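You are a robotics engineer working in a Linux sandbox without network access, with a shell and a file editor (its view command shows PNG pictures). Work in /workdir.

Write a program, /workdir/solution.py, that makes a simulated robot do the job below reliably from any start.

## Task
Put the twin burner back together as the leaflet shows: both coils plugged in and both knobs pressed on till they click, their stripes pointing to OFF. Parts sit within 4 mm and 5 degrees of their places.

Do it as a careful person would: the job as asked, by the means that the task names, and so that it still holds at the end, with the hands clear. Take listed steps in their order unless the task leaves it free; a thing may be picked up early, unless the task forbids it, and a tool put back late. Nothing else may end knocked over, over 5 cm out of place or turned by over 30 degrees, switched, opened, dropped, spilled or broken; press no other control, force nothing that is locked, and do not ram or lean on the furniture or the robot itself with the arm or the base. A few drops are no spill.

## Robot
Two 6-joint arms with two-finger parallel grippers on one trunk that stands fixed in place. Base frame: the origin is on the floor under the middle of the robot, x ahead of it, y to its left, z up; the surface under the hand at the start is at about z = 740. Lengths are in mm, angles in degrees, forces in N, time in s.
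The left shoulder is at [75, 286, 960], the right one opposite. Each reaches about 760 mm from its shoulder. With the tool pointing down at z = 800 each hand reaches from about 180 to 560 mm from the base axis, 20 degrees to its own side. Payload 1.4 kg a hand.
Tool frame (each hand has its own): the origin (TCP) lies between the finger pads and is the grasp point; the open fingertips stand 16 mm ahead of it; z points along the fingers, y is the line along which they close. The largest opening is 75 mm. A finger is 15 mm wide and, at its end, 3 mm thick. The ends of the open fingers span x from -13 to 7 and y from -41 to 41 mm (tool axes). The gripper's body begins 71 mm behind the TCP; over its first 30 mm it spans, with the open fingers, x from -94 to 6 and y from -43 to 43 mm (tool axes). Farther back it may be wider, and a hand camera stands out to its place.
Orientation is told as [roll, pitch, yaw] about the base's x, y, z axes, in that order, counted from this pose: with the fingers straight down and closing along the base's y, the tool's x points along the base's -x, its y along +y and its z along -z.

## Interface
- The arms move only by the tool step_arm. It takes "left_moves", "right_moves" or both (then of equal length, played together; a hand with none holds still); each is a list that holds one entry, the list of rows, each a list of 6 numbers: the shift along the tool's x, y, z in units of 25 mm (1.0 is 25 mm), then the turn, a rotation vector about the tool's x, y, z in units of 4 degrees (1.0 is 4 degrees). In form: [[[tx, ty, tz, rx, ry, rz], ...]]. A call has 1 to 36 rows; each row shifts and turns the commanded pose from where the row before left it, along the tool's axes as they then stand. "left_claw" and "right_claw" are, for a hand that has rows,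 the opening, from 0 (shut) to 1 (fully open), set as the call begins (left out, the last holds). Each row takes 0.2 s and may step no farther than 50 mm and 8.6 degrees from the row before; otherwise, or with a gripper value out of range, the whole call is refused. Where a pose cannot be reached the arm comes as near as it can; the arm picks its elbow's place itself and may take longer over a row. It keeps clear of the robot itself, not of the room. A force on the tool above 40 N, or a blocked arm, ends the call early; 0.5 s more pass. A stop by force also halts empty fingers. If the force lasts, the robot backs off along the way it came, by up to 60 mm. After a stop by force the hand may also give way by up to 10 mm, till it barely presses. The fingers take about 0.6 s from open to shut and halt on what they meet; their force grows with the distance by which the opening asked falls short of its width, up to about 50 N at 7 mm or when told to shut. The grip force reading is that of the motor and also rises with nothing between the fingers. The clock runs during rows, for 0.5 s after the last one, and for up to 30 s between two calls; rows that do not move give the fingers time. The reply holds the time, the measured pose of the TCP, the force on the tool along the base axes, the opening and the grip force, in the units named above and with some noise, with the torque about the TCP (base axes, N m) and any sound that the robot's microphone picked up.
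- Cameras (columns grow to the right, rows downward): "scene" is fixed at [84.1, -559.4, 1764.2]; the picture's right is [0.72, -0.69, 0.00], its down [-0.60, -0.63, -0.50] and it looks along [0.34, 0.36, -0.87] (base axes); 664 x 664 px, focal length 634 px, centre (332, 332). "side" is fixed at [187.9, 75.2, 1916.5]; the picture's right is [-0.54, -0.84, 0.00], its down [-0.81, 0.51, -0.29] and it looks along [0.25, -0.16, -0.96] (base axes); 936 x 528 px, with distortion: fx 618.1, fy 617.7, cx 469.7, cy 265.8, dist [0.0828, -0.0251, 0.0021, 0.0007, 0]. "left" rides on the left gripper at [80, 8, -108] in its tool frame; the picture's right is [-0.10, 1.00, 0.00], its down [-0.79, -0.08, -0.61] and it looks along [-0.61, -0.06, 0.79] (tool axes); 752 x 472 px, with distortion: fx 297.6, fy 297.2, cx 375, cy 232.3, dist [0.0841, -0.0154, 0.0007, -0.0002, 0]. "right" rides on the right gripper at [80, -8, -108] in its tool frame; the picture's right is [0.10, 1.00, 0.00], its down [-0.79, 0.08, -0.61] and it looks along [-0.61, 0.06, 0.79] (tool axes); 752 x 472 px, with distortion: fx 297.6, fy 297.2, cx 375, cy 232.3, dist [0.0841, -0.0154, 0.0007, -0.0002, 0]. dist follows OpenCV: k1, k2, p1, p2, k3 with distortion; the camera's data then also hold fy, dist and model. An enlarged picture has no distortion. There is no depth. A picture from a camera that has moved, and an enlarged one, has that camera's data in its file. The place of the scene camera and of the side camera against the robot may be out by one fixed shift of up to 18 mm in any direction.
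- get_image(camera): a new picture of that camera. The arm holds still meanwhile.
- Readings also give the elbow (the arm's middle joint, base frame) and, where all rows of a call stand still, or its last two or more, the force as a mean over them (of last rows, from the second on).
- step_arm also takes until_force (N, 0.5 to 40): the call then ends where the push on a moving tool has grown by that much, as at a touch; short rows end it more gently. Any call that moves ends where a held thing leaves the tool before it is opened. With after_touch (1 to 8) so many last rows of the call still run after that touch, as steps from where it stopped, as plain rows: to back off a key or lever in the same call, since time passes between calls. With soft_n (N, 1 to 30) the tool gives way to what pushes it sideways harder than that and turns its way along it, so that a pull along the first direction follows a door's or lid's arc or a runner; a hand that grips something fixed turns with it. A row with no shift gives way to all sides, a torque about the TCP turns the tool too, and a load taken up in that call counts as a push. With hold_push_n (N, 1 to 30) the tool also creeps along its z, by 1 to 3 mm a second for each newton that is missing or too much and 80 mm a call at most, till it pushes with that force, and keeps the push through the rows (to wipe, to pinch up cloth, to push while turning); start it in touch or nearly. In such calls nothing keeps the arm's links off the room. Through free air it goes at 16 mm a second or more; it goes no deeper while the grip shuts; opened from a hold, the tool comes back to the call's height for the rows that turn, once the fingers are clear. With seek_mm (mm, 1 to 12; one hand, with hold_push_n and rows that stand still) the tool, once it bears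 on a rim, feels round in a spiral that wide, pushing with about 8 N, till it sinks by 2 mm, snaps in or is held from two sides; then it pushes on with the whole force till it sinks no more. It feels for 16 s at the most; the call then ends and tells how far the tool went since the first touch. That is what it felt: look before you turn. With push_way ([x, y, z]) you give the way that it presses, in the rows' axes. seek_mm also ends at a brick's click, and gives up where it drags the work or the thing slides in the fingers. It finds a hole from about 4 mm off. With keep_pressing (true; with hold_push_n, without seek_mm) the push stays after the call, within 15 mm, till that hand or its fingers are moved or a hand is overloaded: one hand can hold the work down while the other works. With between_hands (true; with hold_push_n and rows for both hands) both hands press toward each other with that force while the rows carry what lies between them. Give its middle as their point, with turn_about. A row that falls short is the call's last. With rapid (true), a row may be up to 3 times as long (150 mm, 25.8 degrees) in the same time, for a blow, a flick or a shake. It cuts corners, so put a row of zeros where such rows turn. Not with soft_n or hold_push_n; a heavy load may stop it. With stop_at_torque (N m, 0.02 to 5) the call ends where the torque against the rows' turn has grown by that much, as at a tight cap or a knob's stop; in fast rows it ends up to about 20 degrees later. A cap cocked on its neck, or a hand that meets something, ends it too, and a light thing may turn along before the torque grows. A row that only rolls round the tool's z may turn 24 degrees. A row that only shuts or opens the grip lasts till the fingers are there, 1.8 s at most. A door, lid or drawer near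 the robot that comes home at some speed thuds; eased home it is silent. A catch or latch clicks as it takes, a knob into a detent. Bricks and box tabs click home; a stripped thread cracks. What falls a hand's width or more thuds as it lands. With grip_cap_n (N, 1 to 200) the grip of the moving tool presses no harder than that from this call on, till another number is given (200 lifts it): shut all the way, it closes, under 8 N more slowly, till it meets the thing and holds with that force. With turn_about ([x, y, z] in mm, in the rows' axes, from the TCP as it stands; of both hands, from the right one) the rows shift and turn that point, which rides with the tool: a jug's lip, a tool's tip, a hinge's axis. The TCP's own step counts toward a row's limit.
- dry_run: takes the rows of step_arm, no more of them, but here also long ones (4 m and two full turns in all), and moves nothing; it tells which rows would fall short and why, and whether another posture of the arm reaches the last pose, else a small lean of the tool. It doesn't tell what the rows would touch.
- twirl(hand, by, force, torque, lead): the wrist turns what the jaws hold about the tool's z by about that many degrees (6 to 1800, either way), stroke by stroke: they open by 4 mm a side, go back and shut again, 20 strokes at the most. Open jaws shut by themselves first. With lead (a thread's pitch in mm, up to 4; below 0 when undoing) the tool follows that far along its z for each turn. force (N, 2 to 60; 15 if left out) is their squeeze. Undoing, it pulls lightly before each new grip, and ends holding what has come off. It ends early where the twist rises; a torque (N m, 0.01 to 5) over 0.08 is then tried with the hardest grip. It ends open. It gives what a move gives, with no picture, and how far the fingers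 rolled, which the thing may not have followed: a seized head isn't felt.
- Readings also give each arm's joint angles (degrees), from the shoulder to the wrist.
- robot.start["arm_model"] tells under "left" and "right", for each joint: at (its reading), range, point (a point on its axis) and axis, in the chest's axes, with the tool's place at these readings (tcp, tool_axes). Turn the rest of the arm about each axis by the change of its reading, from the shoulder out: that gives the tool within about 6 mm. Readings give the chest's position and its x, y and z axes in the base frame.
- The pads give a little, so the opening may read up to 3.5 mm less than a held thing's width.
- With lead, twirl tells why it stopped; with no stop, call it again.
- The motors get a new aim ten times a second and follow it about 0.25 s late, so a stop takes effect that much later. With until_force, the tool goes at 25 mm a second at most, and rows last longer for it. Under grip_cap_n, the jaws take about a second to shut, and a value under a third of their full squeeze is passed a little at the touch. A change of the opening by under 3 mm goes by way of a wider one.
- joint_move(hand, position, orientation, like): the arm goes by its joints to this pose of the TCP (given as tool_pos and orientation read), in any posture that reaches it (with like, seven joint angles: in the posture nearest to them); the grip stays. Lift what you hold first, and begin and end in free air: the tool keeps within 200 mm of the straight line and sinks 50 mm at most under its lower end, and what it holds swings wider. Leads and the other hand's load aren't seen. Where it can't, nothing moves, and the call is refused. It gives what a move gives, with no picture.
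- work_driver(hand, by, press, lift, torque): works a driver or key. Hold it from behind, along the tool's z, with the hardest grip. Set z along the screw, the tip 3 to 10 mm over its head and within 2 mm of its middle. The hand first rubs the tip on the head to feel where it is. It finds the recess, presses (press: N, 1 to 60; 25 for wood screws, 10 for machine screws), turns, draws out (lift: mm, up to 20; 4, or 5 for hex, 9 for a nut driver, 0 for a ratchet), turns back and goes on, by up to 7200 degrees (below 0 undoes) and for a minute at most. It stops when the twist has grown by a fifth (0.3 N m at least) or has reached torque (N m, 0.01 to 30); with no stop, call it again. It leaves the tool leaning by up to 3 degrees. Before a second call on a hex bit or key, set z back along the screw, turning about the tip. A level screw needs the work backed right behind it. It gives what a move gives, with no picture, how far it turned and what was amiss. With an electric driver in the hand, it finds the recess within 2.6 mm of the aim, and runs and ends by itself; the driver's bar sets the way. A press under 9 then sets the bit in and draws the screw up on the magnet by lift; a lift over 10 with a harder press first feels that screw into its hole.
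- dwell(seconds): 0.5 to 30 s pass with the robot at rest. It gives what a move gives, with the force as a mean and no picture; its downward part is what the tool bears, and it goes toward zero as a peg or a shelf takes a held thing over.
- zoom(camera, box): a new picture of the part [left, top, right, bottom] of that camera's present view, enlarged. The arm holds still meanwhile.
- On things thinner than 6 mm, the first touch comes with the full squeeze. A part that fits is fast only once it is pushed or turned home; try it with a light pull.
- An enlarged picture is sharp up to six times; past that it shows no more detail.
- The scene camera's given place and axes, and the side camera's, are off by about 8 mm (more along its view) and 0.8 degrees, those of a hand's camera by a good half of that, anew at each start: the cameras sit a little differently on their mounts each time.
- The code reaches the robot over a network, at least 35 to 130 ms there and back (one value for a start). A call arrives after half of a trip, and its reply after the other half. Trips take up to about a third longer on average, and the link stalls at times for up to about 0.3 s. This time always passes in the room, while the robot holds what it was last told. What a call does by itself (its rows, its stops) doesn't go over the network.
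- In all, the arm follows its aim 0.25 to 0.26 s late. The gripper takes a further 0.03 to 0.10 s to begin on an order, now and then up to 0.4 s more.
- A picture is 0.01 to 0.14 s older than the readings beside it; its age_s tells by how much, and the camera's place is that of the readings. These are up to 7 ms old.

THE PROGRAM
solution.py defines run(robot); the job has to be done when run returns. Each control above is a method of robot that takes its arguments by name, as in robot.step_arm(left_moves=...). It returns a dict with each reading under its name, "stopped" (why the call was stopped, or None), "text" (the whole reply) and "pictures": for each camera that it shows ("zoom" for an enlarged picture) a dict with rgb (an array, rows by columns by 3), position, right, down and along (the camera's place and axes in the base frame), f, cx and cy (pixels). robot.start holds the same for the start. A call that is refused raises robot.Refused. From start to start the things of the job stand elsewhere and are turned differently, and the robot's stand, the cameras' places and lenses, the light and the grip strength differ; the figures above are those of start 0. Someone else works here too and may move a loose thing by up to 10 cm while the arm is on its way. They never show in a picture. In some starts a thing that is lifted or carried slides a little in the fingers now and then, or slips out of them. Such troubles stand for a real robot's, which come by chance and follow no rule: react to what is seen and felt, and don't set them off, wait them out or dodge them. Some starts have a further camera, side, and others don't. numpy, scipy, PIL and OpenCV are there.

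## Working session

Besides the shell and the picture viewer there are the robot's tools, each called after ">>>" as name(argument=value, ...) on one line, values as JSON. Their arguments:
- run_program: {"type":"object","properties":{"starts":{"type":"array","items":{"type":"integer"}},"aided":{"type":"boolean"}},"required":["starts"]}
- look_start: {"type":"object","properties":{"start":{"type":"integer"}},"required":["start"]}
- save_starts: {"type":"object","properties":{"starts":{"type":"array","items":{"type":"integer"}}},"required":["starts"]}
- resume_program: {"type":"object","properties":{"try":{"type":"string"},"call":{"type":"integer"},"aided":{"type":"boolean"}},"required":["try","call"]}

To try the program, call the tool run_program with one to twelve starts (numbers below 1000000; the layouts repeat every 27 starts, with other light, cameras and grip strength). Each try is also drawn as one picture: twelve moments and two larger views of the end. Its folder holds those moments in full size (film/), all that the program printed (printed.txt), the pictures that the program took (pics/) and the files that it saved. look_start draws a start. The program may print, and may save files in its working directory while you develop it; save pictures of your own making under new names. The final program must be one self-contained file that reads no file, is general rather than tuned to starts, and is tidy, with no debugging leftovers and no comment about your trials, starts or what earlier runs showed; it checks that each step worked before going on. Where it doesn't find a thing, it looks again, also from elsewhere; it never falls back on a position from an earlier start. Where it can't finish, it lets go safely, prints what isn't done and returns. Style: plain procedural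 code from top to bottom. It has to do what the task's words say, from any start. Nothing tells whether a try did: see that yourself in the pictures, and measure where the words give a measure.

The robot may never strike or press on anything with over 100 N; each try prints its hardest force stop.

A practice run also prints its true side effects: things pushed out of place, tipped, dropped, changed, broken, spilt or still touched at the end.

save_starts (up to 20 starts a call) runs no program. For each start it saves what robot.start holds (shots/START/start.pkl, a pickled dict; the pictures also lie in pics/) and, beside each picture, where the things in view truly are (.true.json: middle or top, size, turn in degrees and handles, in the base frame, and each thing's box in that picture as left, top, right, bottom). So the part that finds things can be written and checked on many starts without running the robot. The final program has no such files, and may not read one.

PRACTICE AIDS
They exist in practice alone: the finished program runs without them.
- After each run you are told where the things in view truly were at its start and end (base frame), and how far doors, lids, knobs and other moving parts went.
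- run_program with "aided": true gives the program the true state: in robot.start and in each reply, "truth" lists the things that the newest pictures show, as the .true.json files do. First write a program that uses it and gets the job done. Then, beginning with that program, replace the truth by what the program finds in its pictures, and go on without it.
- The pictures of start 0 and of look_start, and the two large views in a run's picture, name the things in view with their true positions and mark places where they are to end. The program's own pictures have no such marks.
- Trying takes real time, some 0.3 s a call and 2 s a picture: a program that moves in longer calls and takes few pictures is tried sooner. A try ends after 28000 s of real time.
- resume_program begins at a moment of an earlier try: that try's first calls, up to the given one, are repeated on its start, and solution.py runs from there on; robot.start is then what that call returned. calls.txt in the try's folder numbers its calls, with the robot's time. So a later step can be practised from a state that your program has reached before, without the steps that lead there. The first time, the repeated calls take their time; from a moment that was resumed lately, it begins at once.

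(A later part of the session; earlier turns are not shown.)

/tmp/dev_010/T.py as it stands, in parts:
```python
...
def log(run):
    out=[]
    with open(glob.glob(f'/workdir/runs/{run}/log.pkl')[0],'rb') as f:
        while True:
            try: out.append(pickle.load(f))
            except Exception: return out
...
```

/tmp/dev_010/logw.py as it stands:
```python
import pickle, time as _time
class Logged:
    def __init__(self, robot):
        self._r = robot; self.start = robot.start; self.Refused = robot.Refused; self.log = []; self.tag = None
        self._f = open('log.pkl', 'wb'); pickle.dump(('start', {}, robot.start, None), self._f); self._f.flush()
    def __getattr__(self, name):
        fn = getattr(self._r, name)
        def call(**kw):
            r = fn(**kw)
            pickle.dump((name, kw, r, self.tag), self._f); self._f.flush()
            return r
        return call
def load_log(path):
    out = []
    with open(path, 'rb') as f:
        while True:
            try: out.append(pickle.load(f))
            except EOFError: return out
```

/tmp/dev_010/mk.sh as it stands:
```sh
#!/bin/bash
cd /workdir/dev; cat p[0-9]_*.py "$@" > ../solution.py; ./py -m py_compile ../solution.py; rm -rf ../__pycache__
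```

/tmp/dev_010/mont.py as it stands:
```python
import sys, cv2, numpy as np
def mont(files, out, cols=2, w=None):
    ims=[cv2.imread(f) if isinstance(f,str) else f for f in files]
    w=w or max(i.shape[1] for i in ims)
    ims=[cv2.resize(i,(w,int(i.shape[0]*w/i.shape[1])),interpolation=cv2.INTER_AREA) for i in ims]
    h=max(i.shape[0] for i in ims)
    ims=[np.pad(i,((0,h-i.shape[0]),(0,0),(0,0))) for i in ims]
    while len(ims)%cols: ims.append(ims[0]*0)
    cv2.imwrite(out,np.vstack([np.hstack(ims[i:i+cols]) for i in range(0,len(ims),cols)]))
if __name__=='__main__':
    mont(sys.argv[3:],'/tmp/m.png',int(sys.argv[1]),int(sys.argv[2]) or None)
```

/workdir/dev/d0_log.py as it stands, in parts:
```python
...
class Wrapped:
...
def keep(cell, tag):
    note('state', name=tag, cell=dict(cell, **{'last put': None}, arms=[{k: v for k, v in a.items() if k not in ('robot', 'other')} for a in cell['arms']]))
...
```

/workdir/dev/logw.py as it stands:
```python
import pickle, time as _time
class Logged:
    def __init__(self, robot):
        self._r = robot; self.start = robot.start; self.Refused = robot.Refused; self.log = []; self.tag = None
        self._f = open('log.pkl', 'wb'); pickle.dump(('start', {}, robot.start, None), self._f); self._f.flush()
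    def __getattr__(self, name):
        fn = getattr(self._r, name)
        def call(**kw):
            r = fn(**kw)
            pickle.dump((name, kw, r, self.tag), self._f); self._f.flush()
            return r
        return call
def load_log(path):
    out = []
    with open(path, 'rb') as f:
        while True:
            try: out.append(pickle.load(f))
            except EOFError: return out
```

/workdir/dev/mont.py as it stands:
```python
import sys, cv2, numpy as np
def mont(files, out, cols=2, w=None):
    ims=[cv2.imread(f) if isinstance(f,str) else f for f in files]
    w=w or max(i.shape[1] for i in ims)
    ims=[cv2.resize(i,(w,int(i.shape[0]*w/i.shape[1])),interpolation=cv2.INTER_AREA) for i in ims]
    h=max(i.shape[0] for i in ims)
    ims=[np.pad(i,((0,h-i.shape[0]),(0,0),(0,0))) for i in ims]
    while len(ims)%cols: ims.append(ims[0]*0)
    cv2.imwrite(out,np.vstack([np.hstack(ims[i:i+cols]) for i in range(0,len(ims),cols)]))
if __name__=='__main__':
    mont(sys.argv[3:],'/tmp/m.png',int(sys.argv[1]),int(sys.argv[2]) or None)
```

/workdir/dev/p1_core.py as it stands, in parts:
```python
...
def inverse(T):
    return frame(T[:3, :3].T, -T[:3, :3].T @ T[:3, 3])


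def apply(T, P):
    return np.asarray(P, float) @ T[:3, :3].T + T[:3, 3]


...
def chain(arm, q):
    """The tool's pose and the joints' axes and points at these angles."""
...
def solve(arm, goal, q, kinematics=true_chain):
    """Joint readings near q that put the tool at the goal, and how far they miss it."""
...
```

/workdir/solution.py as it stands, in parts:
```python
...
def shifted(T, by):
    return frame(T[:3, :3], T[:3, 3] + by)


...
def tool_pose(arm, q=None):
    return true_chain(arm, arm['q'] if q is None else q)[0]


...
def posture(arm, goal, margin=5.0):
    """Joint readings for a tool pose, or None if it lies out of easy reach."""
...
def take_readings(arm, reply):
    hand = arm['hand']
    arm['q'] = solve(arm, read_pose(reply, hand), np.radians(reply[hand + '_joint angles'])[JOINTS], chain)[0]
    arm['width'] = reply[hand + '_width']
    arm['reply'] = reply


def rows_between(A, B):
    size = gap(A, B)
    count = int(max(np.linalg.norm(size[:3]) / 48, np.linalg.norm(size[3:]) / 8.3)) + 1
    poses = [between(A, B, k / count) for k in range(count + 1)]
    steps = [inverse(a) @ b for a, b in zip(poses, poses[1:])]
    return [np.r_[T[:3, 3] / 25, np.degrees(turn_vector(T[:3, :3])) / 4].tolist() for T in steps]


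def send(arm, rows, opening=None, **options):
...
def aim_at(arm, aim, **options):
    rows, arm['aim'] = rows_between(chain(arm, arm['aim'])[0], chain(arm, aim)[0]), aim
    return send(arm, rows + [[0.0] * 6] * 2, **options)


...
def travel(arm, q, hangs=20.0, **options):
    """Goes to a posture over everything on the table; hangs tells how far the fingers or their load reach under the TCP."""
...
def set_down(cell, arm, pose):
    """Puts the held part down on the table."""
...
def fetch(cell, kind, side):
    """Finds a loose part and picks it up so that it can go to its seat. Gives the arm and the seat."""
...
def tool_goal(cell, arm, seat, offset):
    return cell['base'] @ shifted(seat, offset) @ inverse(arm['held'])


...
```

>>> run_program(starts=[0,4,9], aided=true)

```text
start 0: the program ran to its end; ended at 169 s after 102 calls; force stops 0; side effects: none; picture: runs/011_start0/film.png
truly, at the start (base frame, mm): twin burner base middle [357.0, -40.0, 775.0], turned -90.0 degrees; drip bowl middle [255.0, 327.0, 759.0], turned 157.0 degrees; trim ring middle [550.0, 320.0, 752.0], turned -114.0 degrees; drip bowl middle [266.0, -470.0, 759.0], turned -107.0 degrees; trim ring middle [577.0, -479.0, 750.0], turned 78.0 degrees; heating coil middle [596.0, 87.0, 755.0], turned -90.0 degrees; heat knob middle [556.0, -43.0, 759.0], turned -2.0 degrees; heating coil middle [596.0, -167.0, 755.0], turned -90.0 degrees; heat knob middle [645.0, -40.0, 759.0], turned -55.0 degrees; green cutting board middle [420.0, -405.0, 744.0], turned -89.0 degrees; red cutting board middle [420.0, 313.0, 744.0], turned -90.0 degrees; grater crank middle [506.0, -645.0, 752.0], turned 162.0 degrees; yellow cutting board middle [600.0, -40.0,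 744.0], turned -90.0 degrees
truly, at the end (base frame, mm): twin burner base middle [357.0, -40.0, 775.0], turned -90.0 degrees; drip bowl middle [356.0, 61.0, 789.0], turned 127.0 degrees; trim ring middle [547.0, 311.0, 752.0], turned -111.0 degrees; drip bowl middle [357.0, -140.0, 789.0], turned -47.0 degrees; trim ring middle [577.0, -479.0, 750.0], turned 78.0 degrees; heating coil middle [596.0, 87.0, 755.0], turned -90.0 degrees; heat knob middle [556.0, -43.0, 759.0], turned -2.0 degrees; heating coil middle [596.0, -167.0, 755.0], turned -90.0 degrees; heat knob middle [645.0, -40.0, 759.0], turned -55.0 degrees; red cutting board middle [420.0, 313.0, 744.0], turned -90.0 degrees; green cutting board middle [420.0, -405.0, 744.0], turned -89.0 degrees; yellow cutting board middle [600.0, -40.0, 744.0], turned -90.0 degrees; twin burner leaflet middle [859.0, 38.0, 873.0], turned -87.0 degrees; grater crank middle [506.0, -645.0, 752.0], turned 162.0 degrees; grater housing middle [620.0, -660.0, 816.0], turned -90.0 degrees
ring 1 a move was cut short: stopped in row 2 (left hand): the held thing left the tool; the commanded pose is now the measured one 102

start 4: the program ran to its end; ended at 341 s after 228 calls; force stops 1, the hardest at 40 N; side effects: burner coil1 is still touched; picture: runs/011_start4/film.png
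truly, at the start (base frame, mm): twin burner base middle [357.0, 60.0, 775.0], turned -90.0 degrees; drip bowl middle [272.0, 490.0, 759.0], turned 90.0 degrees; trim ring middle [528.0, 485.0, 752.0], turned -13.0 degrees; drip bowl middle [322.0, -316.0, 759.0], turned -95.0 degrees; trim ring middle [536.0, -381.0, 752.0], turned -30.0 degrees; heating coil middle [596.0, 187.0, 755.0], turned -90.0 degrees; heat knob middle [538.0, 58.0, 759.0], turned 145.0 degrees; heating coil middle [596.0, -67.0, 755.0], turned -90.0 degrees; heat knob middle [671.0, -205.0, 751.0], turned -77.0 degrees; green cutting board middle [416.0, -295.0, 744.0], turned -94.0 degrees; red cutting board middle [414.0, 413.0, 744.0], turned -90.0 degrees; yellow cutting board middle [600.0, 60.0, 744.0], turned -90.0 degrees
truly, at the end (base frame, mm): twin burner base middle [357.0, 60.0, 775.0], turned -90.0 degrees; drip bowl middle [357.0, 160.0, 789.0], turned 34.0 degrees; trim ring middle [358.0, 160.0, 802.0], turned -86.0 degrees; drip bowl middle [357.0, -39.0, 790.0], turned -83.0 degrees; trim ring middle [358.0, -39.0, 802.0], turned -46.0 degrees; heating coil middle [372.0, 160.0, 814.0], turned -90.0 degrees; heat knob middle [544.0, 60.0, 759.0], turned 147.0 degrees; heating coil middle [344.0, -41.0, 812.0], turned -90.0 degrees; heat knob middle [671.0, -205.0, 751.0], turned -77.0 degrees; red cutting board middle [414.0, 413.0, 744.0], turned -90.0 degrees; green cutting board middle [416.0, -295.0, 744.0], turned -94.0 degrees; yellow cutting board middle [606.0, 63.0, 744.0], turned -89.0 degrees
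coil -1 a move was cut short: stopped in row 5 (right hand): the force on the tool passed its limit at 40 N (the readings are from after the stop); the commanded pose is now the measured one 228

start 9: the program ran to its end; ended at 270 s after 182 calls; force stops 0; side effects: burner coil0 is still touched; picture: runs/011_start9/film.png
truly, at the start (base frame, mm): twin burner base middle [357.0, 10.0, 775.0], turned -90.0 degrees; drip bowl middle [300.0, 347.0, 759.0], turned -66.0 degrees; trim ring middle [543.0, 369.0, 752.0], turned -56.0 degrees; drip bowl middle [302.0, -396.0, 759.0], turned 68.0 degrees; trim ring middle [519.0, -429.0, 752.0], turned -175.0 degrees; heating coil middle [596.0, 137.0, 755.0], turned -90.0 degrees; heat knob middle [603.0, 22.0, 759.0], turned -153.0 degrees; heating coil middle [596.0, -117.0, 755.0], turned -90.0 degrees; heat knob middle [688.0, 7.0, 759.0], turned -93.0 degrees; red cutting board middle [427.0, 356.0, 744.0], turned -91.0 degrees; green cutting board middle [412.0, -351.0, 744.0], turned -97.0 degrees; yellow cutting board middle [600.0, 10.0, 744.0], turned -90.0 degrees
truly, at the end (base frame, mm): twin burner base middle [356.0, 11.0, 775.0], turned -90.0 degrees; drip bowl middle [355.0, 111.0, 789.0], turned -97.0 degrees; trim ring middle [356.0, 111.0, 802.0], turned -44.0 degrees; drip bowl middle [356.0, -90.0, 789.0], turned 113.0 degrees; trim ring middle [357.0, -91.0, 802.0], turned -162.0 degrees; heating coil middle [356.0, 110.0, 813.0], turned -91.0 degrees; heat knob middle [603.0, 22.0, 759.0], turned -153.0 degrees; heating coil middle [596.0, -117.0, 755.0], turned -90.0 degrees; heat knob middle [688.0, 7.0, 759.0], turned -93.0 degrees; green cutting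 board middle [412.0, -351.0, 744.0], turned -97.0 degrees; red cutting board middle [427.0, 356.0, 744.0], turned -91.0 degrees; yellow cutting board middle [600.0, 10.0, 744.0], turned -90.0 degrees; grater crank middle [506.0, -595.0, 752.0], turned 162.0 degrees; grater housing middle [620.0, -610.0, 816.0], turned -90.0 degrees
coil 1 the coil did not snap in 182
```

```bash
cd /workdir; dev/py dev/tl.py 011_start0 86 110 | grep -v "genexpr\|view" | cut -c1-200; echo; dev/py dev/tl.py 011_start4 205 240 | grep -v "genexpr\|view" | cut -c1-200
```

```text
88     {'left_claw': 0.48} w 35.9 F [-17.6, 1.7, -2.7]  []
88 152 play swing l [511.5 251.6 854.8] err [-1.1 -0.2  1.3  0.1 -0.1 -0. ]
89     {'left_claw': 0.48} w 35.9 F [0.15, 0.16, 3.01]  []
89 154 play glide l [514.1 250.3 821.5] err [ 1.6 -1.5  5.7 -0.2 -0.5 -0.2]
91 156 play glide l [520.6 247.7 785. ] err [ 2.2  1.4  4.5  0.1 -0.2  0.2]
93 159 play glide l [519.8 246.6 769.6] err [-0.1 -0.6  3.  -0.1 -0.4 -0.3]
94 160 play settle l [515.8 247.9 763. ] err [-4.   0.6 -3.7  0.2  0.8 -0.1]
95 161 play settle l [517.8 247.5 764.3] err [-1.7  0.3 -2.3  0.1  0.6 -0.3]
96 162 play settle l [522.3 246.9 769.6] err [ 2.7 -0.3  3.   0.1 -0.5  0.2]
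97 MSG pick off [ 3.2 -0.4  2.6  0.4 -0.8  0.1] q [ 7.7 67.  48.7 62.2 90.2 -5.6]
98     {'left_claw': 0.0} w 15.3 F [-9.73, 2.24, 1.26]  []
99 166 play glide l [520.2 247.3 781. ] err [-2.   0.6 -6.6  0.1  0.8 -0. ]
100 MSG hold ring 0.8 [ 0.2  0.1  0.3  0.  -0.  -0. ] w 15.3
101 168 play glide l [524.3 246.6 857.7] err [ 4.1 -0.6  0.1 -0.1 -1.2 -0.1]
102     {} w 0.2 F [-3.4, -0.5, -0.9] stopped in row 2 (left hand): the held thing left the tool; the comman []
102 168 play swing l [518.7 243.7 854.6] err [186.6 255.9  -3.    0.4   1.7   0.2]
102 MSG FAIL a move was cut short: stopped in row 2 (left hand): the held thing left the tool; the commanded pose is now the measured one

205 313 play glide r [589.8 -58.2 776.7] err [ -0.2  -0.3 -14.7  -0.2   0.3  -0. ]
206 MSG hold coil 0.7 [-0.  -1.3  1.2  0.   0.6  1.1] w 25.3
207 316 play glide r [585.4 -60.8 843. ] err [ -4.4  -2.6 -16.   -0.8   1.8  -0.1]
208 319 play swing r [326.1 -44.  857.8] err [-5.7 -5.  -2.9 -1.2  1.2  0.1]
209 MSG hold coil 0.8 [ 0.4 -0.1 -0.7 -0.3  0.2  0. ] w 25.3
209     fit track_base 0.80 94 [357.8  71.6 798.9] yaw 1.3 tilt 0.2 d [-2.6  0.1  1.2 -0.3 -0.2 -0.5]
210 321 play glide r [324.8 -45.2 832. ] err [-5.7 -7.4 -5.9 -1.6  1.5  0.2]
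211 MSG hold coil 0.8 [ 0.   0.   0.1  0.1 -0.4 -0.2] w 25.3
211     fit track_base 0.90 177 [358.   72.  798.5] yaw 1.4 tilt 0.3 d [ 0.2  0.4 -0.4 -0.1 -0.1  0. ]
212 324 play glide r [325.4 -43.6 832.2] err [-7.4 -6.4 -1.7 -1.5  1.2  0. ]
213 325 play settle r [325.4 -43.  832.3] err [-6.3 -5.5 -0.9 -1.4  1.5 -0.1]
214 326 play settle r [325.7 -42.6 832.4] err [-5.6 -5.4 -1.1 -1.2  1.3 -0.2]
215 327 play settle r [326.1 -42.2 832.2] err [-5.5 -5.3 -1.1 -1.2  1.4 -0. ]
216 329 play settle r [325.9 -41.  832.1] err [-5.8 -4.1 -1.3 -1.2  1.3 -0.1]
217 330 play settle r [327.  -41.5 832.2] err [-5.  -3.4 -2.3 -0.9  1.2 -0.6]
219 MSG hold coil 0.8 [ 0.  -0.1 -0.   0.3  0.1 -0.3] w 25.3
219     fit line_up 0.74 218 [334.3 -34.3 806.8] yaw 1.3 tilt 1.5 d [ 0.3 -0.5 -0.2 -0.3 -0.1  0.2]
219     fit track_base 0.84 225 [360.3  72.5 799.7] yaw 1.3 tilt 0.3 d [ 2.3  0.5  1.2  0.2  0.  -0.1]
219 MSG off [-28.3  -5.4  -0.8  -1.4   1.1   0. ] tip [-28.2  -5.2  -3. ]
220 333 play glide r [327.4 -40.6 832. ] err [-10.3  -4.1  -1.2  -1.    1.3   0.3]
221 334 play settle r [327.8 -40.1 832. ] err [-9.  -3.7 -0.6 -1.3  1.7  0.6]
222 335 play settle r [329.1 -40.2 832.1] err [-7.  -3.9  0.  -0.8  1.8  0.4]
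223 336 play settle r [329.4 -39.8 832.1] err [-6.9 -3.6 -0.1 -0.7  1.6  0.4]
224 338 play settle r [329.6 -39.5 831.9] err [-6.7 -3.3 -0.3 -0.6  1.6  0.4]
225 339 play settle r [329.8 -39.1 832. ] err [-6.5 -2.9 -0.1 -0.5  1.6  0.4]
227 MSG hold coil 0.8 [-0.3  0.5 -0.2  0.8  0.3  0.3] w 25.3
227     fit line_up 0.70 205 [337.2 -31.4 806.6] yaw 1.0 tilt 1.4 d [ 0.4 -0.2 -0.5 -0.2 -0.1  0.2]
227     fit track_base 0.80 217 [363.8  72.2 799.9] yaw 1.0 tilt 0.6 d [ 3.5 -0.3  0.1 -0.  -0.3 -0.3]
227 MSG off [-28.3  -2.3  -1.1  -1.3   1.1   0. ] tip [-28.2  -2.2  -3.2]
228     {} w 25.3 F [-1.1, -1.3, 2.5] stopped in row 5 (right hand): the force on the tool passed its limit  []
228 341 play glide r [326.4 -39.7 831.7] err [-16.2  -2.6  -1.5  -1.4   1.8   0.5]
228 MSG FAIL a move was cut short: stopped in row 5 (right hand): the force on the tool passed its limit at 40 N (the readings are from after the stop); the commanded pose is now the measured one
```

```bash
cd /workdir; dev/py dev/tl.py 011_start9 160 190 | grep -v "genexpr\|view" | cut -c1-200;  dev/py dev/tl.py 011_start9 176 190 | grep view
```

```text
160 251 play glide l [332.5  92.6 824.8] err [ 0.8 -4.2 -1.5 -0.4  0.8 -0.6]
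161 252 play settle l [330.7  98.8 828.8] err [-1.8  1.9  1.5  0.1 -0.  -0. ]
162 253 play settle l [330.2  98.6 825.5] err [-2.4  1.5 -1.1  0.4  0.3 -0. ]
163 254 play settle l [330.7  98.9 825.5] err [-1.4  2.2 -0.6  0.5  0.4 -0. ]
164 256 play settle l [331.7  98.9 825.4] err [-0.8  1.1 -0.7  0.2  0.3  0.2]
165 257 play settle l [334.1  96.9 825.2] err [ 0.9 -0.8 -0.8 -0.1 -0.2 -0.1]
167 MSG hold coil 0.7 [ 0.1 -0.1 -0.1 -0.  -0.2  0.3] w 25.2
167     fit line_up 0.66 160 [345.8  96.9 808. ] yaw -3.3 tilt 0.9 d [-0.1 -0.1  0.3  0.1  0.3 -0.2]
167     fit track_base 0.90 166 [361.9  -4.1 798.1] yaw -2.1 tilt 0.6 d [ 2.4  0.5 -0.4  0.5 -0.2  0.2]
167 MSG off [-19.7  -0.3   0.9   0.3  -0.   -1.2] tip [-19.8  -2.8   0.9]
168 259 play glide l [335.2  96.6 824.9] err [-1.6 -0.4  0.1  0.3 -0.  -0.7]
169 260 play settle l [336.5  96.5 824.9] err [ 1.3  1.3 -0.   0.6 -0.4 -0.3]
170 261 play settle l [336.3  96.  824.8] err [ 0.3  0.4  0.   0.3 -0.1  0. ]
172 MSG hold coil 0.7 [ 0.3  0.2 -0.1 -0.1  0.3  0. ] w 25.2
172     fit line_up 0.71 169 [347.6  96.6 807.8] yaw -1.5 tilt 0.5 d [-0.1  0.1  0.2 -0.1  0.5  0. ]
172     fit track_base 0.92 177 [361.3  -4.2 797.8] yaw -2.0 tilt 0.5 d [-0.6 -0.1 -0.3 -0.1  0.2  0.1]
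172 MSG off [-17.2  -0.5   1.1   0.    0.4   0.5] tip [-17.2   0.6   0.3]
173 263 play glide l [337.6  96.3 824.6] err [-0.8 -0.3  0.8 -0.   0.4  0.1]
175 MSG hold coil 0.8 [ 0.5 -0.   0.1 -0.1  0.3 -0. ] w 25.2
175     fit line_up 0.73 177 [348.5  96.7 807.5] yaw -1.8 tilt 0.5 d [ 0.  -0.   0.2 -0.  -0.3  0.1]
175     fit track_base 0.91 174 [361.1  -4.2 797.5] yaw -2.2 tilt 0.5 d [-0.2  0.  -0.3  0.   0.  -0.2]
175 MSG off [-16.3  -0.4   1.1   0.    0.4   0.4] tip [-16.3   0.4   0.4]
175 MSG push [-16.3  -0.4   1.1   0.    0.4   0.4] trail [-0.5  1.6  1.1 -3.5 -0.9 -0.7] [-3.8 -1.6  8.6]
176 MSG push [-15.5  -0.3   1.    0.    0.3   0.3] trail [-0.8  1.8  1.1 -4.1 -1.  -1.2] [-7.4 -0.3 10.7]
177 MSG push [-15.3  -0.4   1.   -0.    0.3   0.1] trail [-1.1  2.2  0.9 -4.6 -1.  -1.7] [-6.8 -2.  12.8]
178 MSG push [-15.   -0.3   1.   -0.1   0.4  -0. ] trail [-1.3  2.7  0.7 -5.2 -0.9 -1.9] [-10.6   0.1  14.6]
179 MSG push [-14.8  -0.2   1.   -0.2   0.5  -0.3] trail [-1.4  3.1  0.5 -5.7 -0.5 -2. ] [-11.8   1.   16.6]
179 MSG pushed [-14.8  -0.2   1.   -0.2   0.5  -0.3] None None
182 MSG hold coil 0.7 [ 0.2  0.1  0.1 -0.6  0.  -0.3] w 25.2
182     fit line_up 0.68 168 [349.6  96.6 807.9] yaw -1.9 tilt 0.6 d [ 0.   0.1  0.3 -0.  -0.2 -0. ]
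182     fit track_base 0.91 175 [361.3  -4.7 798. ] yaw -2.1 tilt 0.5 d [ 0.3 -0.4  0.5  0.  -0.1  0.1]
182 MSG FAIL the coil did not snap in
181   view 65 l f298
182   view 66 l f1483
```

```bash
cd /workdir; cat > /tmp/lead.py <<'E'
from T import *
rows=[]
for run in sorted(glob.glob('/workdir/runs/01*')+glob.glob('/workdir/runs/008*')):
    L=log(run.split('/')[-1]); arms={a['hand']:a for a in [d for t,d in L if t=='state'][0]['cell']['arms']}
    rep=None
    for t,d in L:
        if t=='call' and d['name']=='step_arm': rep=d
        if t=='play':
            h=d['hand']; r=rep['reply']; rws=rep['kw'].get(h+'_moves')
            if r['stopped'] or not rws: continue
            still=sum(1 for x in rws[0][-2:] if not any(x))
            w=r[h+'_width']; g=r[h+'_grip_force']; kind='none' if g<20 or w<5 else 'coil' if w>22 else 'ring' if w>14.5 else 'bowl'
            if still<2 or np.degrees(d['q'][2])<35: continue
            z=d['tool'][2,3]
            if kind!='none' and not (z>835 or (d['tool'][0,3]>480 and z>772)): continue
            T,axes,points=chain(arms[h],d['q']); lever=(T[:3,3]-points)/1000; tq=lever[:,0]*axes[:,1]-lever[:,1]*axes[:,0]
            rows.append((run[-10:]+h[0],kind,np.degrees(d['q']-d['q0']),np.degrees(d['aim']-d['q']),tq,d['by'],np.degrees(d['want']-d['q0'])))
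for j in range(6):
    for kind in ('none','bowl','ring','coil'):
        R=[r for r in rows if r[1]==kind and abs(r[2][j])>0.4]
        if len(R)<5: continue
        A=np.array([[np.sign(r[2][j]),r[4][j] if j in(1,2,3,4) else 0,1] for r in R]); b=np.array([r[3][j] for r in R])
        if kind!='none': A=A[:,:2] if j in (1,2,3) else A[:,[0,2]]
        x=np.linalg.lstsq(A,b,rcond=None)[0]; print('J',j,kind,len(R),x,'rms',np.std(b-A@x).round(2))
# by run and size of move
for j in (1,2,3):
    print('joint',j)
    for lo,hi in ((.2,.6),(.6,1.5),(1.5,4),(4,10),(10,99)):
        v=[r[3][j]*np.sign(r[2][j]) for r in rows if r[1]=='none' and lo<abs(r[2][j])<hi]; print('   ',lo,hi,len(v),np.mean(v).round(2),np.std(v).round(2))
for k in sorted(set(r[0] for r in rows)):
    print(k,[ (np.median([r[3][j] for r in rows if r[0]==k and r[1]=='none' and r[2][j]*s>.4] or [0])).round(1).item() for j in range(6) for s in (-1,1)])
E
dev/py /tmp/lead.py; dev/py - <<'E'
from T import *
for t,d in log('011_start4'):
    if t=='play' and 196<=d['call']<=217: print(d['call'],d['by'],'dq',np.degrees(d['want']-d['q0']).round(1),'trail',np.degrees(d['aim']-d['q']).round(1),'mid',np.degrees(d['lead'].mean(0)).round(1),'half',np.degrees(d['lead'][1]-d['lead'][0]).round(1)/2)
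E
```

```text
J 0 none 164 [ 0.34  0.   -0.04] rms 0.17
J 0 bowl 5 [ 0.12 -0.12] rms 0.06
J 0 coil 5 [0.23 0.23] rms 0.27
J 1 none 251 [ 1.28  2.44 -0.8 ] rms 0.57
J 1 bowl 28 [-0.47  4.45] rms 0.19
J 1 ring 9 [ 1.65 -1.8 ] rms 0.28
J 1 coil 5 [-0.38 -8.08] rms 0.19
J 2 none 256 [ 1.02  0.57 -0.23] rms 0.69
J 2 bowl 27 [ 1.15 -2.34] rms 0.29
J 2 ring 14 [ 0.84 -0.76] rms 0.43
J 2 coil 6 [ 0.58 -0.3 ] rms 1.03
J 3 none 262 [ 1.05 -1.21 -0.08] rms 0.72
J 3 bowl 28 [  1.1  -11.34] rms 0.42
J 3 ring 15 [1.02 0.23] rms 0.35
J 3 coil 6 [  1.56 -12.42] rms 0.89
J 4 none 161 [0.87 0.03 0.03] rms 0.37
J 4 bowl 15 [ 1.55 -0.18] rms 0.22
J 4 coil 5 [0.35 0.35] rms 0.75
J 5 none 207 [ 0.77  0.   -0.03] rms 0.2
J 5 bowl 6 [ 0.74 -0.09] rms 0.1
J 5 ring 5 [0.3 0.3] rms 0.17
J 5 coil 5 [0.37 0.37] rms 0.24
joint 1
    0.2 0.6 22 0.68 1.53
    0.6 1.5 16 1.23 1.32
    1.5 4 66 1.24 0.53
    4 10 46 1.38 0.44
    10 99 116 1.41 0.44
joint 2
    0.2 0.6 15 1.02 0.98
    0.6 1.5 34 0.92 0.76
    1.5 4 56 0.89 0.48
    4 10 36 0.91 0.6
    10 99 121 1.07 0.78
joint 3
    0.2 0.6 21 0.83 0.99
    0.6 1.5 26 0.81 0.7
    1.5 4 50 0.93 1.06
    4 10 118 1.17 0.62
    10 99 56 1.23 0.25
008_start0l [-0.5, 0.5, -1.7, 1.4, -1.1, 0.9, -1.2, 1.3, -1.0, 1.2, -0.7, 0.7]
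008_start0r [-0.3, 0.4, -1.4, -0.2, -1.0, 1.2, -0.8, 0.8, -0.8, 1.1, -0.7, 0.6]
008_start4l [-0.5, 0.3, -1.3, 1.3, -1.0, 0.8, -1.2, 1.1, -0.7, 1.0, -0.5, 0.7]
008_start4r [-0.4, 0.4, -1.6, 1.3, -0.9, 1.1, -1.3, 1.0, -0.9, 0.8, -1.0, 0.7]
008_start9l [-0.4, 0.4, -1.1, 1.1, -1.2, 0.9, -1.3, 1.3, -0.5, 0.9, -1.0, 0.8]
008_start9r [-0.2, 0.2, -1.6, 1.2, -1.8, 0.9, -1.0, 1.2, -1.0, 0.9, -0.7, 0.7]
010_start0l [-0.6, 0.3, -1.6, 1.2, -1.2, 0.8, -1.2, 1.2, -0.9, 1.0, -1.0, 0.6]
010_start0r [-0.3, 0.3, -1.0, 1.1, -1.0, 0.7, -1.0, 0.8, -0.9, 1.1, -0.8, 0.6]
010_start4l [-0.5, 0.3, -1.5, 1.4, -1.2, 0.7, -1.3, 1.1, -0.9, 0.8, -0.8, 0.6]
010_start4r [-0.4, 0.3, -1.3, 1.3, -1.2, 0.9, -1.4, 1.1, -0.9, 0.8, -1.0, 0.8]
010_start9l [-0.3, 0.4, -1.2, 1.0, -1.3, 0.9, -1.1, 1.4, -0.6, 1.0, -0.9, 0.9]
010_start9r [-0.2, 0.2, -1.6, 1.4, -1.9, 0.8, -0.7, 1.3, -1.0, 0.8, -0.8, 0.8]
011_start0l [-0.5, 0.3, -1.7, 1.7, -1.6, 0.8, -1.3, 1.3, -0.9, 1.1, -0.7, 0.6]
011_start0r [-0.4, 0.2, -1.4, 1.1, -1.1, 1.0, -1.1, 0.9, -0.9, 1.1, -0.7, 0.7]
011_start4l [-0.6, 0.4, -1.4, 1.3, -0.7, 0.9, -1.1, 1.0, -0.9, 0.8, -0.6, 0.6]
011_start4r [-0.4, 0.2, -1.3, 1.4, -1.6, 0.8, -1.4, 1.1, -0.9, 0.8, -0.9, 0.8]
011_start9l [-0.3, 0.3, -1.2, 1.1, -1.2, 0.8, -1.2, 1.3, -0.9, 0.9, -0.9, 0.8]
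011_start9r [-0.2, 0.2, -1.8, 1.4, -1.7, 0.8, -1.1, 1.0, -1.0, 0.9, -0.7, 0.8]
197 glide dq [ 0.   2.5  2.4 -4.7  0.3 -0.1] trail [-0.4  2.   0.4 -0.8  0.9 -0.8] mid [-0.  -0.2 -0.1 -0.3 -0.  -0.1] half [0.45 1.85 0.95 0.7  0.95 0.8 ]
199 glide dq [ 0.1  1.9  0.4 -2.   0.1  0.1] trail [-0.3  2.3  1.2 -1.9  0.9  0.7] mid [-0.   0.1  0.  -0.7 -0.  -0.1] half [0.45 1.95 1.   0.85 0.95 0.8 ]
200 settle dq [ 0.   0.   1.8 -2.1 -0.3 -0.3] trail [-0.3  2.5  2.4 -3.3 -1.  -1.1] mid [-0.   0.1  0.6 -1.6 -0.1 -0.2] half [0.45 1.95 1.2  1.1  0.95 0.85]
201 settle dq [ 0.   0.   1.8 -2.1  0.   0. ] trail [-0.3  3.3  1.8 -3.2 -1.1 -1.2] mid [-0.   0.8  0.6 -1.8 -0.1 -0.2] half [0.45 1.95 1.2  1.15 0.95 0.85]
202 settle dq [ 0.   0.   1.7 -2.1  0.   0. ] trail [-0.3  3.6  2.2 -1.6 -0.9 -0.9] mid [-0.   1.   0.8 -1.2 -0.1 -0.2] half [0.45 1.95 1.25 0.95 0.95 0.85]
205 glide dq [ 0.  -1.5 -1.3  2.8  0.   0. ] trail [-0.2 -2.5 -0.8  1.3 -0.5 -0.5] mid [-0.   0.3  0.6 -0.5 -0.1 -0.2] half [0.45 2.2  1.3  1.2  0.95 0.85]
207 glide dq [  0.   -4.1 -10.9  15.    0.    0. ] trail [-0.1 -3.1 -1.3  0.6 -0.6 -0.4] mid [-0.  -0.3  0.6 -0.5 -0.1 -0.2] half [0.45 2.35 1.3  1.2  0.95 0.85]
208 swing dq [ 20.9 -50.   80.  -34.6  10.4  18.6] trail [ 0.4 -2.5  1.6 -3.3  0.9  0.6] mid [-0.  -0.3  0.6 -1.5 -0.1 -0.2] half [0.45 2.35 1.3  1.2  0.95 0.85]
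210 glide dq [ 0.6  3.   2.4 -7.2  1.1  0.8] trail [ 0.6  1.8  1.5 -4.3  1.   1. ] mid [ 0.1 -0.4  0.4 -2.5 -0.  -0. ] half [0.45 2.35 1.25 1.2  0.95 0.9 ]
212 glide dq [ 0.   0.9 -0.9 -1.8  0.1  0.3] trail [ 0.4  2.5 -1.2 -5.8  0.6  0.8] mid [ 0.1 -0.1  0.3 -3.7 -0.  -0. ] half [0.45 2.4  1.3  1.5  0.95 0.9 ]
213 settle dq [ 0.   0.4  0.  -2.5  0.   0. ] trail [ 0.3  2.6 -1.1 -7.7  0.6  0.6] mid [ 0.1  0.   0.3 -5.3 -0.  -0. ] half [0.45 2.45 1.3  1.85 0.95 0.9 ]
214 settle dq [ 0.   0.4  0.  -2.3  0.   0. ] trail [ 0.3  2.8 -1.2 -9.2  0.5  0.4] mid [ 0.1  0.2  0.3 -6.4 -0.  -0. ] half [0.45 2.5  1.3  2.2  0.95 0.9 ]
215 settle dq [ 0.   0.4  0.  -2.3  0.   0. ] trail [  0.3   3.   -1.1 -10.8   0.6   0.4] mid [ 0.1  0.3  0.3 -7.7 -0.  -0. ] half [0.45 2.55 1.3  2.5  0.95 0.9 ]
216 settle dq [ 0.   0.3  0.  -2.2  0.   0. ] trail [  0.2   3.1  -1.  -12.2   0.5   0.1] mid [ 0.1  0.4  0.3 -8.8 -0.  -0. ] half [0.45 2.6  1.3  2.8  0.95 0.9 ]
217 settle dq [-0.7  0.   0.  -1.6 -1.1 -0.9] trail [ -0.6   3.1  -1.1 -13.   -1.2  -1.7] mid [ 0.   0.4  0.3 -9.4 -0.1 -0.4] half [0.5 2.6 1.3 3.  1.  1. ]
```

```bash
cd /workdir; cat > dev/res.py <<'E'
from T import *
import base64,subprocess
# res.py RUN state_name exp.py : builds solution.py with the state embedded; exp.py defines go(cell)
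run,name,exp=sys.argv[1:4]
d=[d for t,d in log(run) if t=='state' and d['name']==name][-1]; print('state at call',d['call'])
src='''
import base64 as _b
def run(robot):
    robot = Wrapped(robot)
    cell = _pk.loads(_b.b64decode(%r))
    a, b = cell['arms']; a['other'], b['other'] = b, a
    for arm in (a, b):
        arm['robot'] = robot; take_readings(arm, robot.start if 'left_tool_pos' in robot.start else arm['reply'])
    keep(cell, 'resumed')
    go(cell)
''' % base64.b64encode(pickle.dumps(dict(d['cell'],arms=[dict(a,reply={k:v for k,v in a['reply'].items() if k not in('pictures','truth')}) for a in d['cell']['arms']])))
open('/tmp/res_run.py','w').write(src); subprocess.run(['/workdir/dev/mk.sh','d0_log.py',exp,'/tmp/res_run.py'])
E
cat > dev/x1.py <<'E'
def band(arm, tag):
    out = []
    for j in range(6):
        tr = []
        for s in (-1, 1, -1, 1):
            d = np.zeros(6); d[j] = s * np.radians([2, 4.5, 5, 8, 6, 5][j]) * (0.5 if not tr else 1)
            a0 = arm['aim']; rows = []
            for k in range(4): rows += rows_between(chain(arm, a0 + d * k / 4)[0], chain(arm, a0 + d * (k + 1) / 4)[0])
            arm['aim'] = a0 + d; send(arm, rows + [[0.0] * 6] * 2); tr.append(np.degrees(arm['aim'] - arm['q'])[j])
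        out.append(np.round(tr[1:], 1).tolist()); aim_at(arm, arm['aim'] - d / 2)
    T, axes, points = chain(arm, arm['q']); lever = (T[:3, 3] - points) / 1000
    print(tag, np.degrees(arm['q']).round(0), out, 'lever', lever[:, 0] * axes[:, 1] - lever[:, 1] * axes[:, 0], arm['width'])
def go(cell):
    arm, seat = fetch(cell, 'coil', -1)
    far = shifted(tool_pose(arm), [-40, 0, 110]); near = tool_goal(cell, arm, seat, [-20, 0, 70])
    for tag in ('coil', 'none'):
        for name, T in (('far', far), ('near', near)):
            travel(arm, posture(arm, T)); band(arm, tag + ' ' + name)
        if tag == 'coil': set_down(cell, arm, arm['origin'])
E
dev/py dev/res.py 011_start4 coil1 x1.py; dev/py dev/tl.py 011_start4 120 196 | grep "MSG" | cut -c1-150
```

```text
state at call 188
120 MSG pick off [-1.4 -0.8  0.5 -0.   0.1  0.3] q [  1.   61.   60.5  62.4  89.3 -33.6]
123 MSG hold ring 0.8 [ 3.7  0.4 -1.   0.7  0.1 -0. ] w 16.2
127 MSG hold ring 0.9 [-0.1  0.1 -0.1  0.  -0.   0. ] w 16.2
129 MSG hold ring 1.0 [ 0.  -0.   0.1 -0.  -0.1 -0. ] w 16.2
132 MSG hold ring 0.9 [ 0. -0. -0.  0.  0.  0.] w 16.2
135 MSG lay [-0.7 -1.   4.  -0.1  0.   0.1] drop 1.0
138 MSG inspect ring 0.6 [-0.3  0.7  0.1  0.2  0.8 -0. ]
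150 MSG pick off [-0.1  1.1 -1.1 -0.1 -0.3  0.2] q [12.8 63.9 55.6 44.4 94.  13.4]
153 MSG hold coil 0.8 [ 0.1  2.3  0.5  0.2 -0.2  0.3] w 25.2
156 MSG hold coil 0.9 [ 0.6  0.1 -0.6 -0.1  0.2  0.1] w 25.2
158 MSG hold coil 0.8 [-0.  -0.1 -0.1  0.2  0.1  0.1] w 25.2
165 MSG hold coil 0.8 [ 0.  -0.  -0.   0.1 -0.1  0. ] w 25.2
165 MSG off [-19.2  -0.3   1.2   0.   -0.1  -0.9] tip [-19.2  -2.1   1.4]
169 MSG hold coil 0.8 [ 0.3  0.  -0.1 -0.2  0.3  0. ] w 25.2
169 MSG off [-17.4  -1.    1.2   0.1   0.3   0.3] tip [-17.4  -0.5   0.7]
174 MSG hold coil 0.8 [ 0.4  0.2 -0.  -0.1  0.1  0.1] w 25.2
174 MSG off [-15.8  -0.8   1.1  -0.1   0.3   0.4] tip [-15.7   0.    0.5]
174 MSG push [-15.8  -0.8   1.1  -0.1   0.3   0.4] trail [-0.5  0.8 -0.9  0.5  1.1  1.4] [-5.6  1.   0.6]
175 MSG push [-14.1   0.2   0.9  -0.1   0.4   0.7] trail [-0.5  0.9 -0.8 -0.1  1.2  0.7] [-8.3  1.8  1.6]
176 MSG push [-13.1   0.    0.7   0.    0.5   0.8] trail [-0.6  1.  -0.8 -0.7  1.1 -0.1] [-8.4  2.4  3.2]
177 MSG push [-12.3   0.2   0.9   0.1   0.5   0.5] trail [-0.7  1.3 -0.8 -1.4  1.1 -0.6] [-8.8  2.1  4.3]
178 MSG push [-10.7   0.4   0.8   0.1   0.5   0.2] trail [-0.7  1.4 -0.6 -2.   1.2 -0.7] [-7.   0.1  3.8]
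179 MSG push [-10.    0.6   0.8   0.1   0.5  -0.1] trail [-0.8  1.6 -0.8 -2.5  1.3 -0.6] [-9.6  1.3  5.3]
180 MSG push [-9.6  0.7  0.6  0.1  0.5 -0.1] trail [-0.9  1.9 -0.9 -3.   1.4 -0.7] [-10.    1.1   6.8]
181 MSG push [-4.9  0.6  0.7  0.   0.2 -0.1] trail [-0.7  1.7 -0.5 -3.3  1.5 -0.3] [-9.2  2.2  6.8]
182 MSG push [-2.5  0.5  0.7  0.  -0.  -0.2] trail [-0.7  2.  -0.7 -3.3  1.5 -0.1] [-10.4   1.8   7.2]
183 MSG push [-1.4  0.4  0.6  0.1  0.1 -0.1] trail [-0.8  2.3 -1.  -3.5  1.5 -0.2] [-12.4   3.    8.4]
184 MSG pushed [-0.6  0.4  0.8  0.2  0.6 -0.1] snap None
188 MSG inspect coil 0.8 [-1.2 -0.2  1.9 -0.   0.4 -0.1]
```

>>> resume_program(try="011_start4", call=188, aided=true)

```text
start 4: the program ran to its end; ended at 540 s after 151 calls; force stops 0; side effects: none; picture: runs/012_start4/film.png
truly, at the start (base frame, mm): twin burner base middle [357.0, 60.0, 775.0], turned -90.0 degrees; drip bowl middle [272.0, 490.0, 759.0], turned 90.0 degrees; trim ring middle [528.0, 485.0, 752.0], turned -13.0 degrees; drip bowl middle [322.0, -316.0, 759.0], turned -95.0 degrees; trim ring middle [536.0, -381.0, 752.0], turned -30.0 degrees; heating coil middle [596.0, 187.0, 755.0], turned -90.0 degrees; heat knob middle [538.0, 58.0, 759.0], turned 145.0 degrees; heating coil middle [596.0, -67.0, 755.0], turned -90.0 degrees; heat knob middle [671.0, -205.0, 751.0], turned -77.0 degrees; green cutting board middle [416.0, -295.0, 744.0], turned -94.0 degrees; red cutting board middle [414.0, 413.0, 744.0], turned -90.0 degrees; yellow cutting board middle [600.0, 60.0, 744.0], turned -90.0 degrees
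truly, at the end (base frame, mm): twin burner base middle [357.0, 60.0, 775.0], turned -90.0 degrees; drip bowl middle [357.0, 161.0, 789.0], turned 36.0 degrees; trim ring middle [358.0, 160.0, 802.0], turned -84.0 degrees; drip bowl middle [357.0, -40.0, 789.0], turned -84.0 degrees; trim ring middle [357.0, -41.0, 802.0], turned -46.0 degrees; heating coil middle [372.0, 160.0, 814.0], turned -90.0 degrees; heat knob middle [543.0, 60.0, 759.0], turned 146.0 degrees; heating coil middle [601.0, -69.0, 755.0], turned -89.0 degrees; heat knob middle [671.0, -205.0, 751.0], turned -77.0 degrees; red cutting board middle [414.0, 413.0, 744.0], turned -90.0 degrees; green cutting board middle [416.0, -295.0, 744.0], turned -94.0 degrees; yellow cutting board middle [605.0, 63.0, 744.0], turned -89.0 degrees
coil far [ 25.  47.  62.  45.  82. -26.] [[0.3, -0.3, 0.3], [1.1, -3.1, 1.1], [-0.0, -1.7, 0.1], [0.6, -2.9, 0.4], [0.6, -1.1, 0.7], [0.6, -1.3, 0.5]] lever [0.   0.51 0.32 0.07 0.   0.  ] 25.0
coil near [ 43.   9. 118.  26.  91. -10.] [[0.2, -0.6, 0.2], [0.6, -2.1, 0.6], [0.2, -1.4, 0.6], [0.2, -2.7, 0.6], [0.7, -1.2, 1.0], [0.8, -1.2, 0.5]] lever [ 0.    0.35  0.3   0.07 -0.01  0.  ] 25.4
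none far [ 25.  46.  62.  47.  82. -26.] [[0.4, -0.3, 0.4], [2.1, -2.1, 2.2], [0.5, -1.6, 0.0], [1.5, -1.3, 1.4], [0.7, -1.2, 1.0], [0.8, -1.0, 0.7]] lever [0.   0.51 0.32 0.06 0.   0.  ] 39.9
none near [ 43.   8. 117.  25.  91. -10.] [[0.1, -0.5, 0.2], [1.3, -1.2, 1.3], [0.9, -0.9, 1.2], [0.8, -1.8, 1.0], [0.8, -0.9, 0.7], [0.3, -1.0, 0.5]] lever [ 0.    0.35  0.32  0.08 -0.01  0.  ] 39.9
```

```bash
cd /workdir; cat > /tmp/lead2.py <<'E'
from T import *
rows=[]
def tq(axes,points,place,n):
    lever=(place-points)/1000; t=lever[:,0]*axes[:,1]-lever[:,1]*axes[:,0]; t[n:]=0; return t
for run in sorted(glob.glob('/workdir/runs/01[01]*')+glob.glob('/workdir/runs/00[78]*')):
    L=log(run.split('/')[-1]); arms={a['hand']:a for a in [d for t,d in L if t=='state'][0]['cell']['arms']}
    rep=None; com=None; stopped=False
    for t,d in L:
        if t=='call' and d['name']=='step_arm':
            rep=d; stopped|=bool(d['reply']['stopped']) or 'out of reach' in d['reply']['text']
        if t=='fit' and d['by'] in('<genexpr>',) and d['result']['share']>.55: com=d['result']['pose'][:3,3]; tool_at=lasttool
        if t=='view': lasttool=d['view']['tool']
        if t=='play' and not stopped:
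            h=d['hand']; r=rep['reply']; rws=rep['kw'].get(h+'_moves')
            if not rws: continue
            still=sum(1 for x in rws[0][-2:] if not any(x))
            w=r[h+'_width']; g=r[h+'_grip_force']; kind='none' if g<20 or w<5 else 'coil' if w>22 else 'ring' if w>14.5 else 'bowl'
            if still<2 or np.degrees(d['q'][2])<40: continue
            z=d['tool'][2,3]
            if z<775 or (kind!='none' and not (z>835 or d['tool'][0,3]>480 or abs(d['tool'][1,3])>300)): continue
            T,axes,points=chain(arms[h],d['q'])
            own=13*tq(axes,points,points[2],2)+10*tq(axes,points,points[3],3)+10*tq(axes,points,apply(T,[-44,0,-110]),6)
            ld=tq(axes,points,apply(T@inverse(tool_at),com),6) if kind!='none' else np.zeros(6)
            rows.append((run[-10:]+h[0],kind,np.degrees(d['q']-d['q0']),np.degrees(d['aim']-d['q']),own,ld,d['by'],np.degrees(d['want']-d['q0'])))
K=np.array([1.4,1.4,1.4,.19,.19,.19])
for j in range(6):
    R=[r for r in rows if r[1]=='none' and abs(r[2][j])>0.5 and r[2][j]*r[7][j]>0 and r[6]!='swing']
    A=np.array([[np.sign(r[2][j]),np.sign(r[2][j])*abs(r[4][j])/K[j],1,r[4][j]/K[j]] for r in R]); b=np.array([r[3][j] for r in R]); w=np.ones(len(b))
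    for _ in range(8):
        x=np.linalg.solve(A.T@(A*w[:,None])+np.diag([0,.3,0,.3]),A.T@(w*b)); w=1/(1+((b-A@x)/.3)**2)
    print('J',j,len(R),x,'med abs',np.median(abs(b-A@x)).round(2),'rms',np.std(b-A@x).round(2))
    for kind in ('bowl','ring','coil'):
        R=[r for r in rows if r[1]==kind and abs(r[2][j])>0.5 and r[2][j]*r[7][j]>0 and abs(r[5][j])>.02]
        if len(R)<3: continue
        e=np.array([r[3][j]-np.array([np.sign(r[2][j]),np.sign(r[2][j])*abs(r[4][j])/K[j],1,r[4][j]/K[j]])@x for r in R])
        a=np.array([(-r[5][j]+x[1]*np.sign(r[2][j])*np.sign(r[4][j])*r[5][j])/K[j] for r in R]); print('     ',kind,len(R),'weight',(a@e/(a@a)).round(2),np.median(e/a).round(2))
E
dev/py /tmp/lead2.py
```

```text
J 0 54 [ 0.36  0.   -0.08  0.  ] med abs 0.08 rms 0.14
J 1 255 [ 0.7   0.11 -0.16  0.01] med abs 0.12 rms 0.21
      bowl 37 weight 1.56 1.67
      ring 8 weight 1.89 1.77
      coil 5 weight 3.01 3.02
J 2 238 [ 0.25  0.21  0.51 -0.19] med abs 0.16 rms 0.3
      bowl 36 weight 1.63 1.93
      ring 14 weight -0.76 0.77
      coil 6 weight 0.31 -0.44
J 3 218 [ 0.99  0.08 -0.15  0.06] med abs 0.17 rms 0.27
      bowl 36 weight 1.7 1.83
      ring 11 weight 0.71 0.91
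      coil 6 weight 2.62 3.75
J 4 59 [0.95 0.03 0.01 0.01] med abs 0.15 rms 0.16
      bowl 14 weight 1.52 1.77
      ring 3 weight 1.08 1.18
J 5 126 [ 0.73 -0.   -0.04 -0.  ] med abs 0.15 rms 0.18
```

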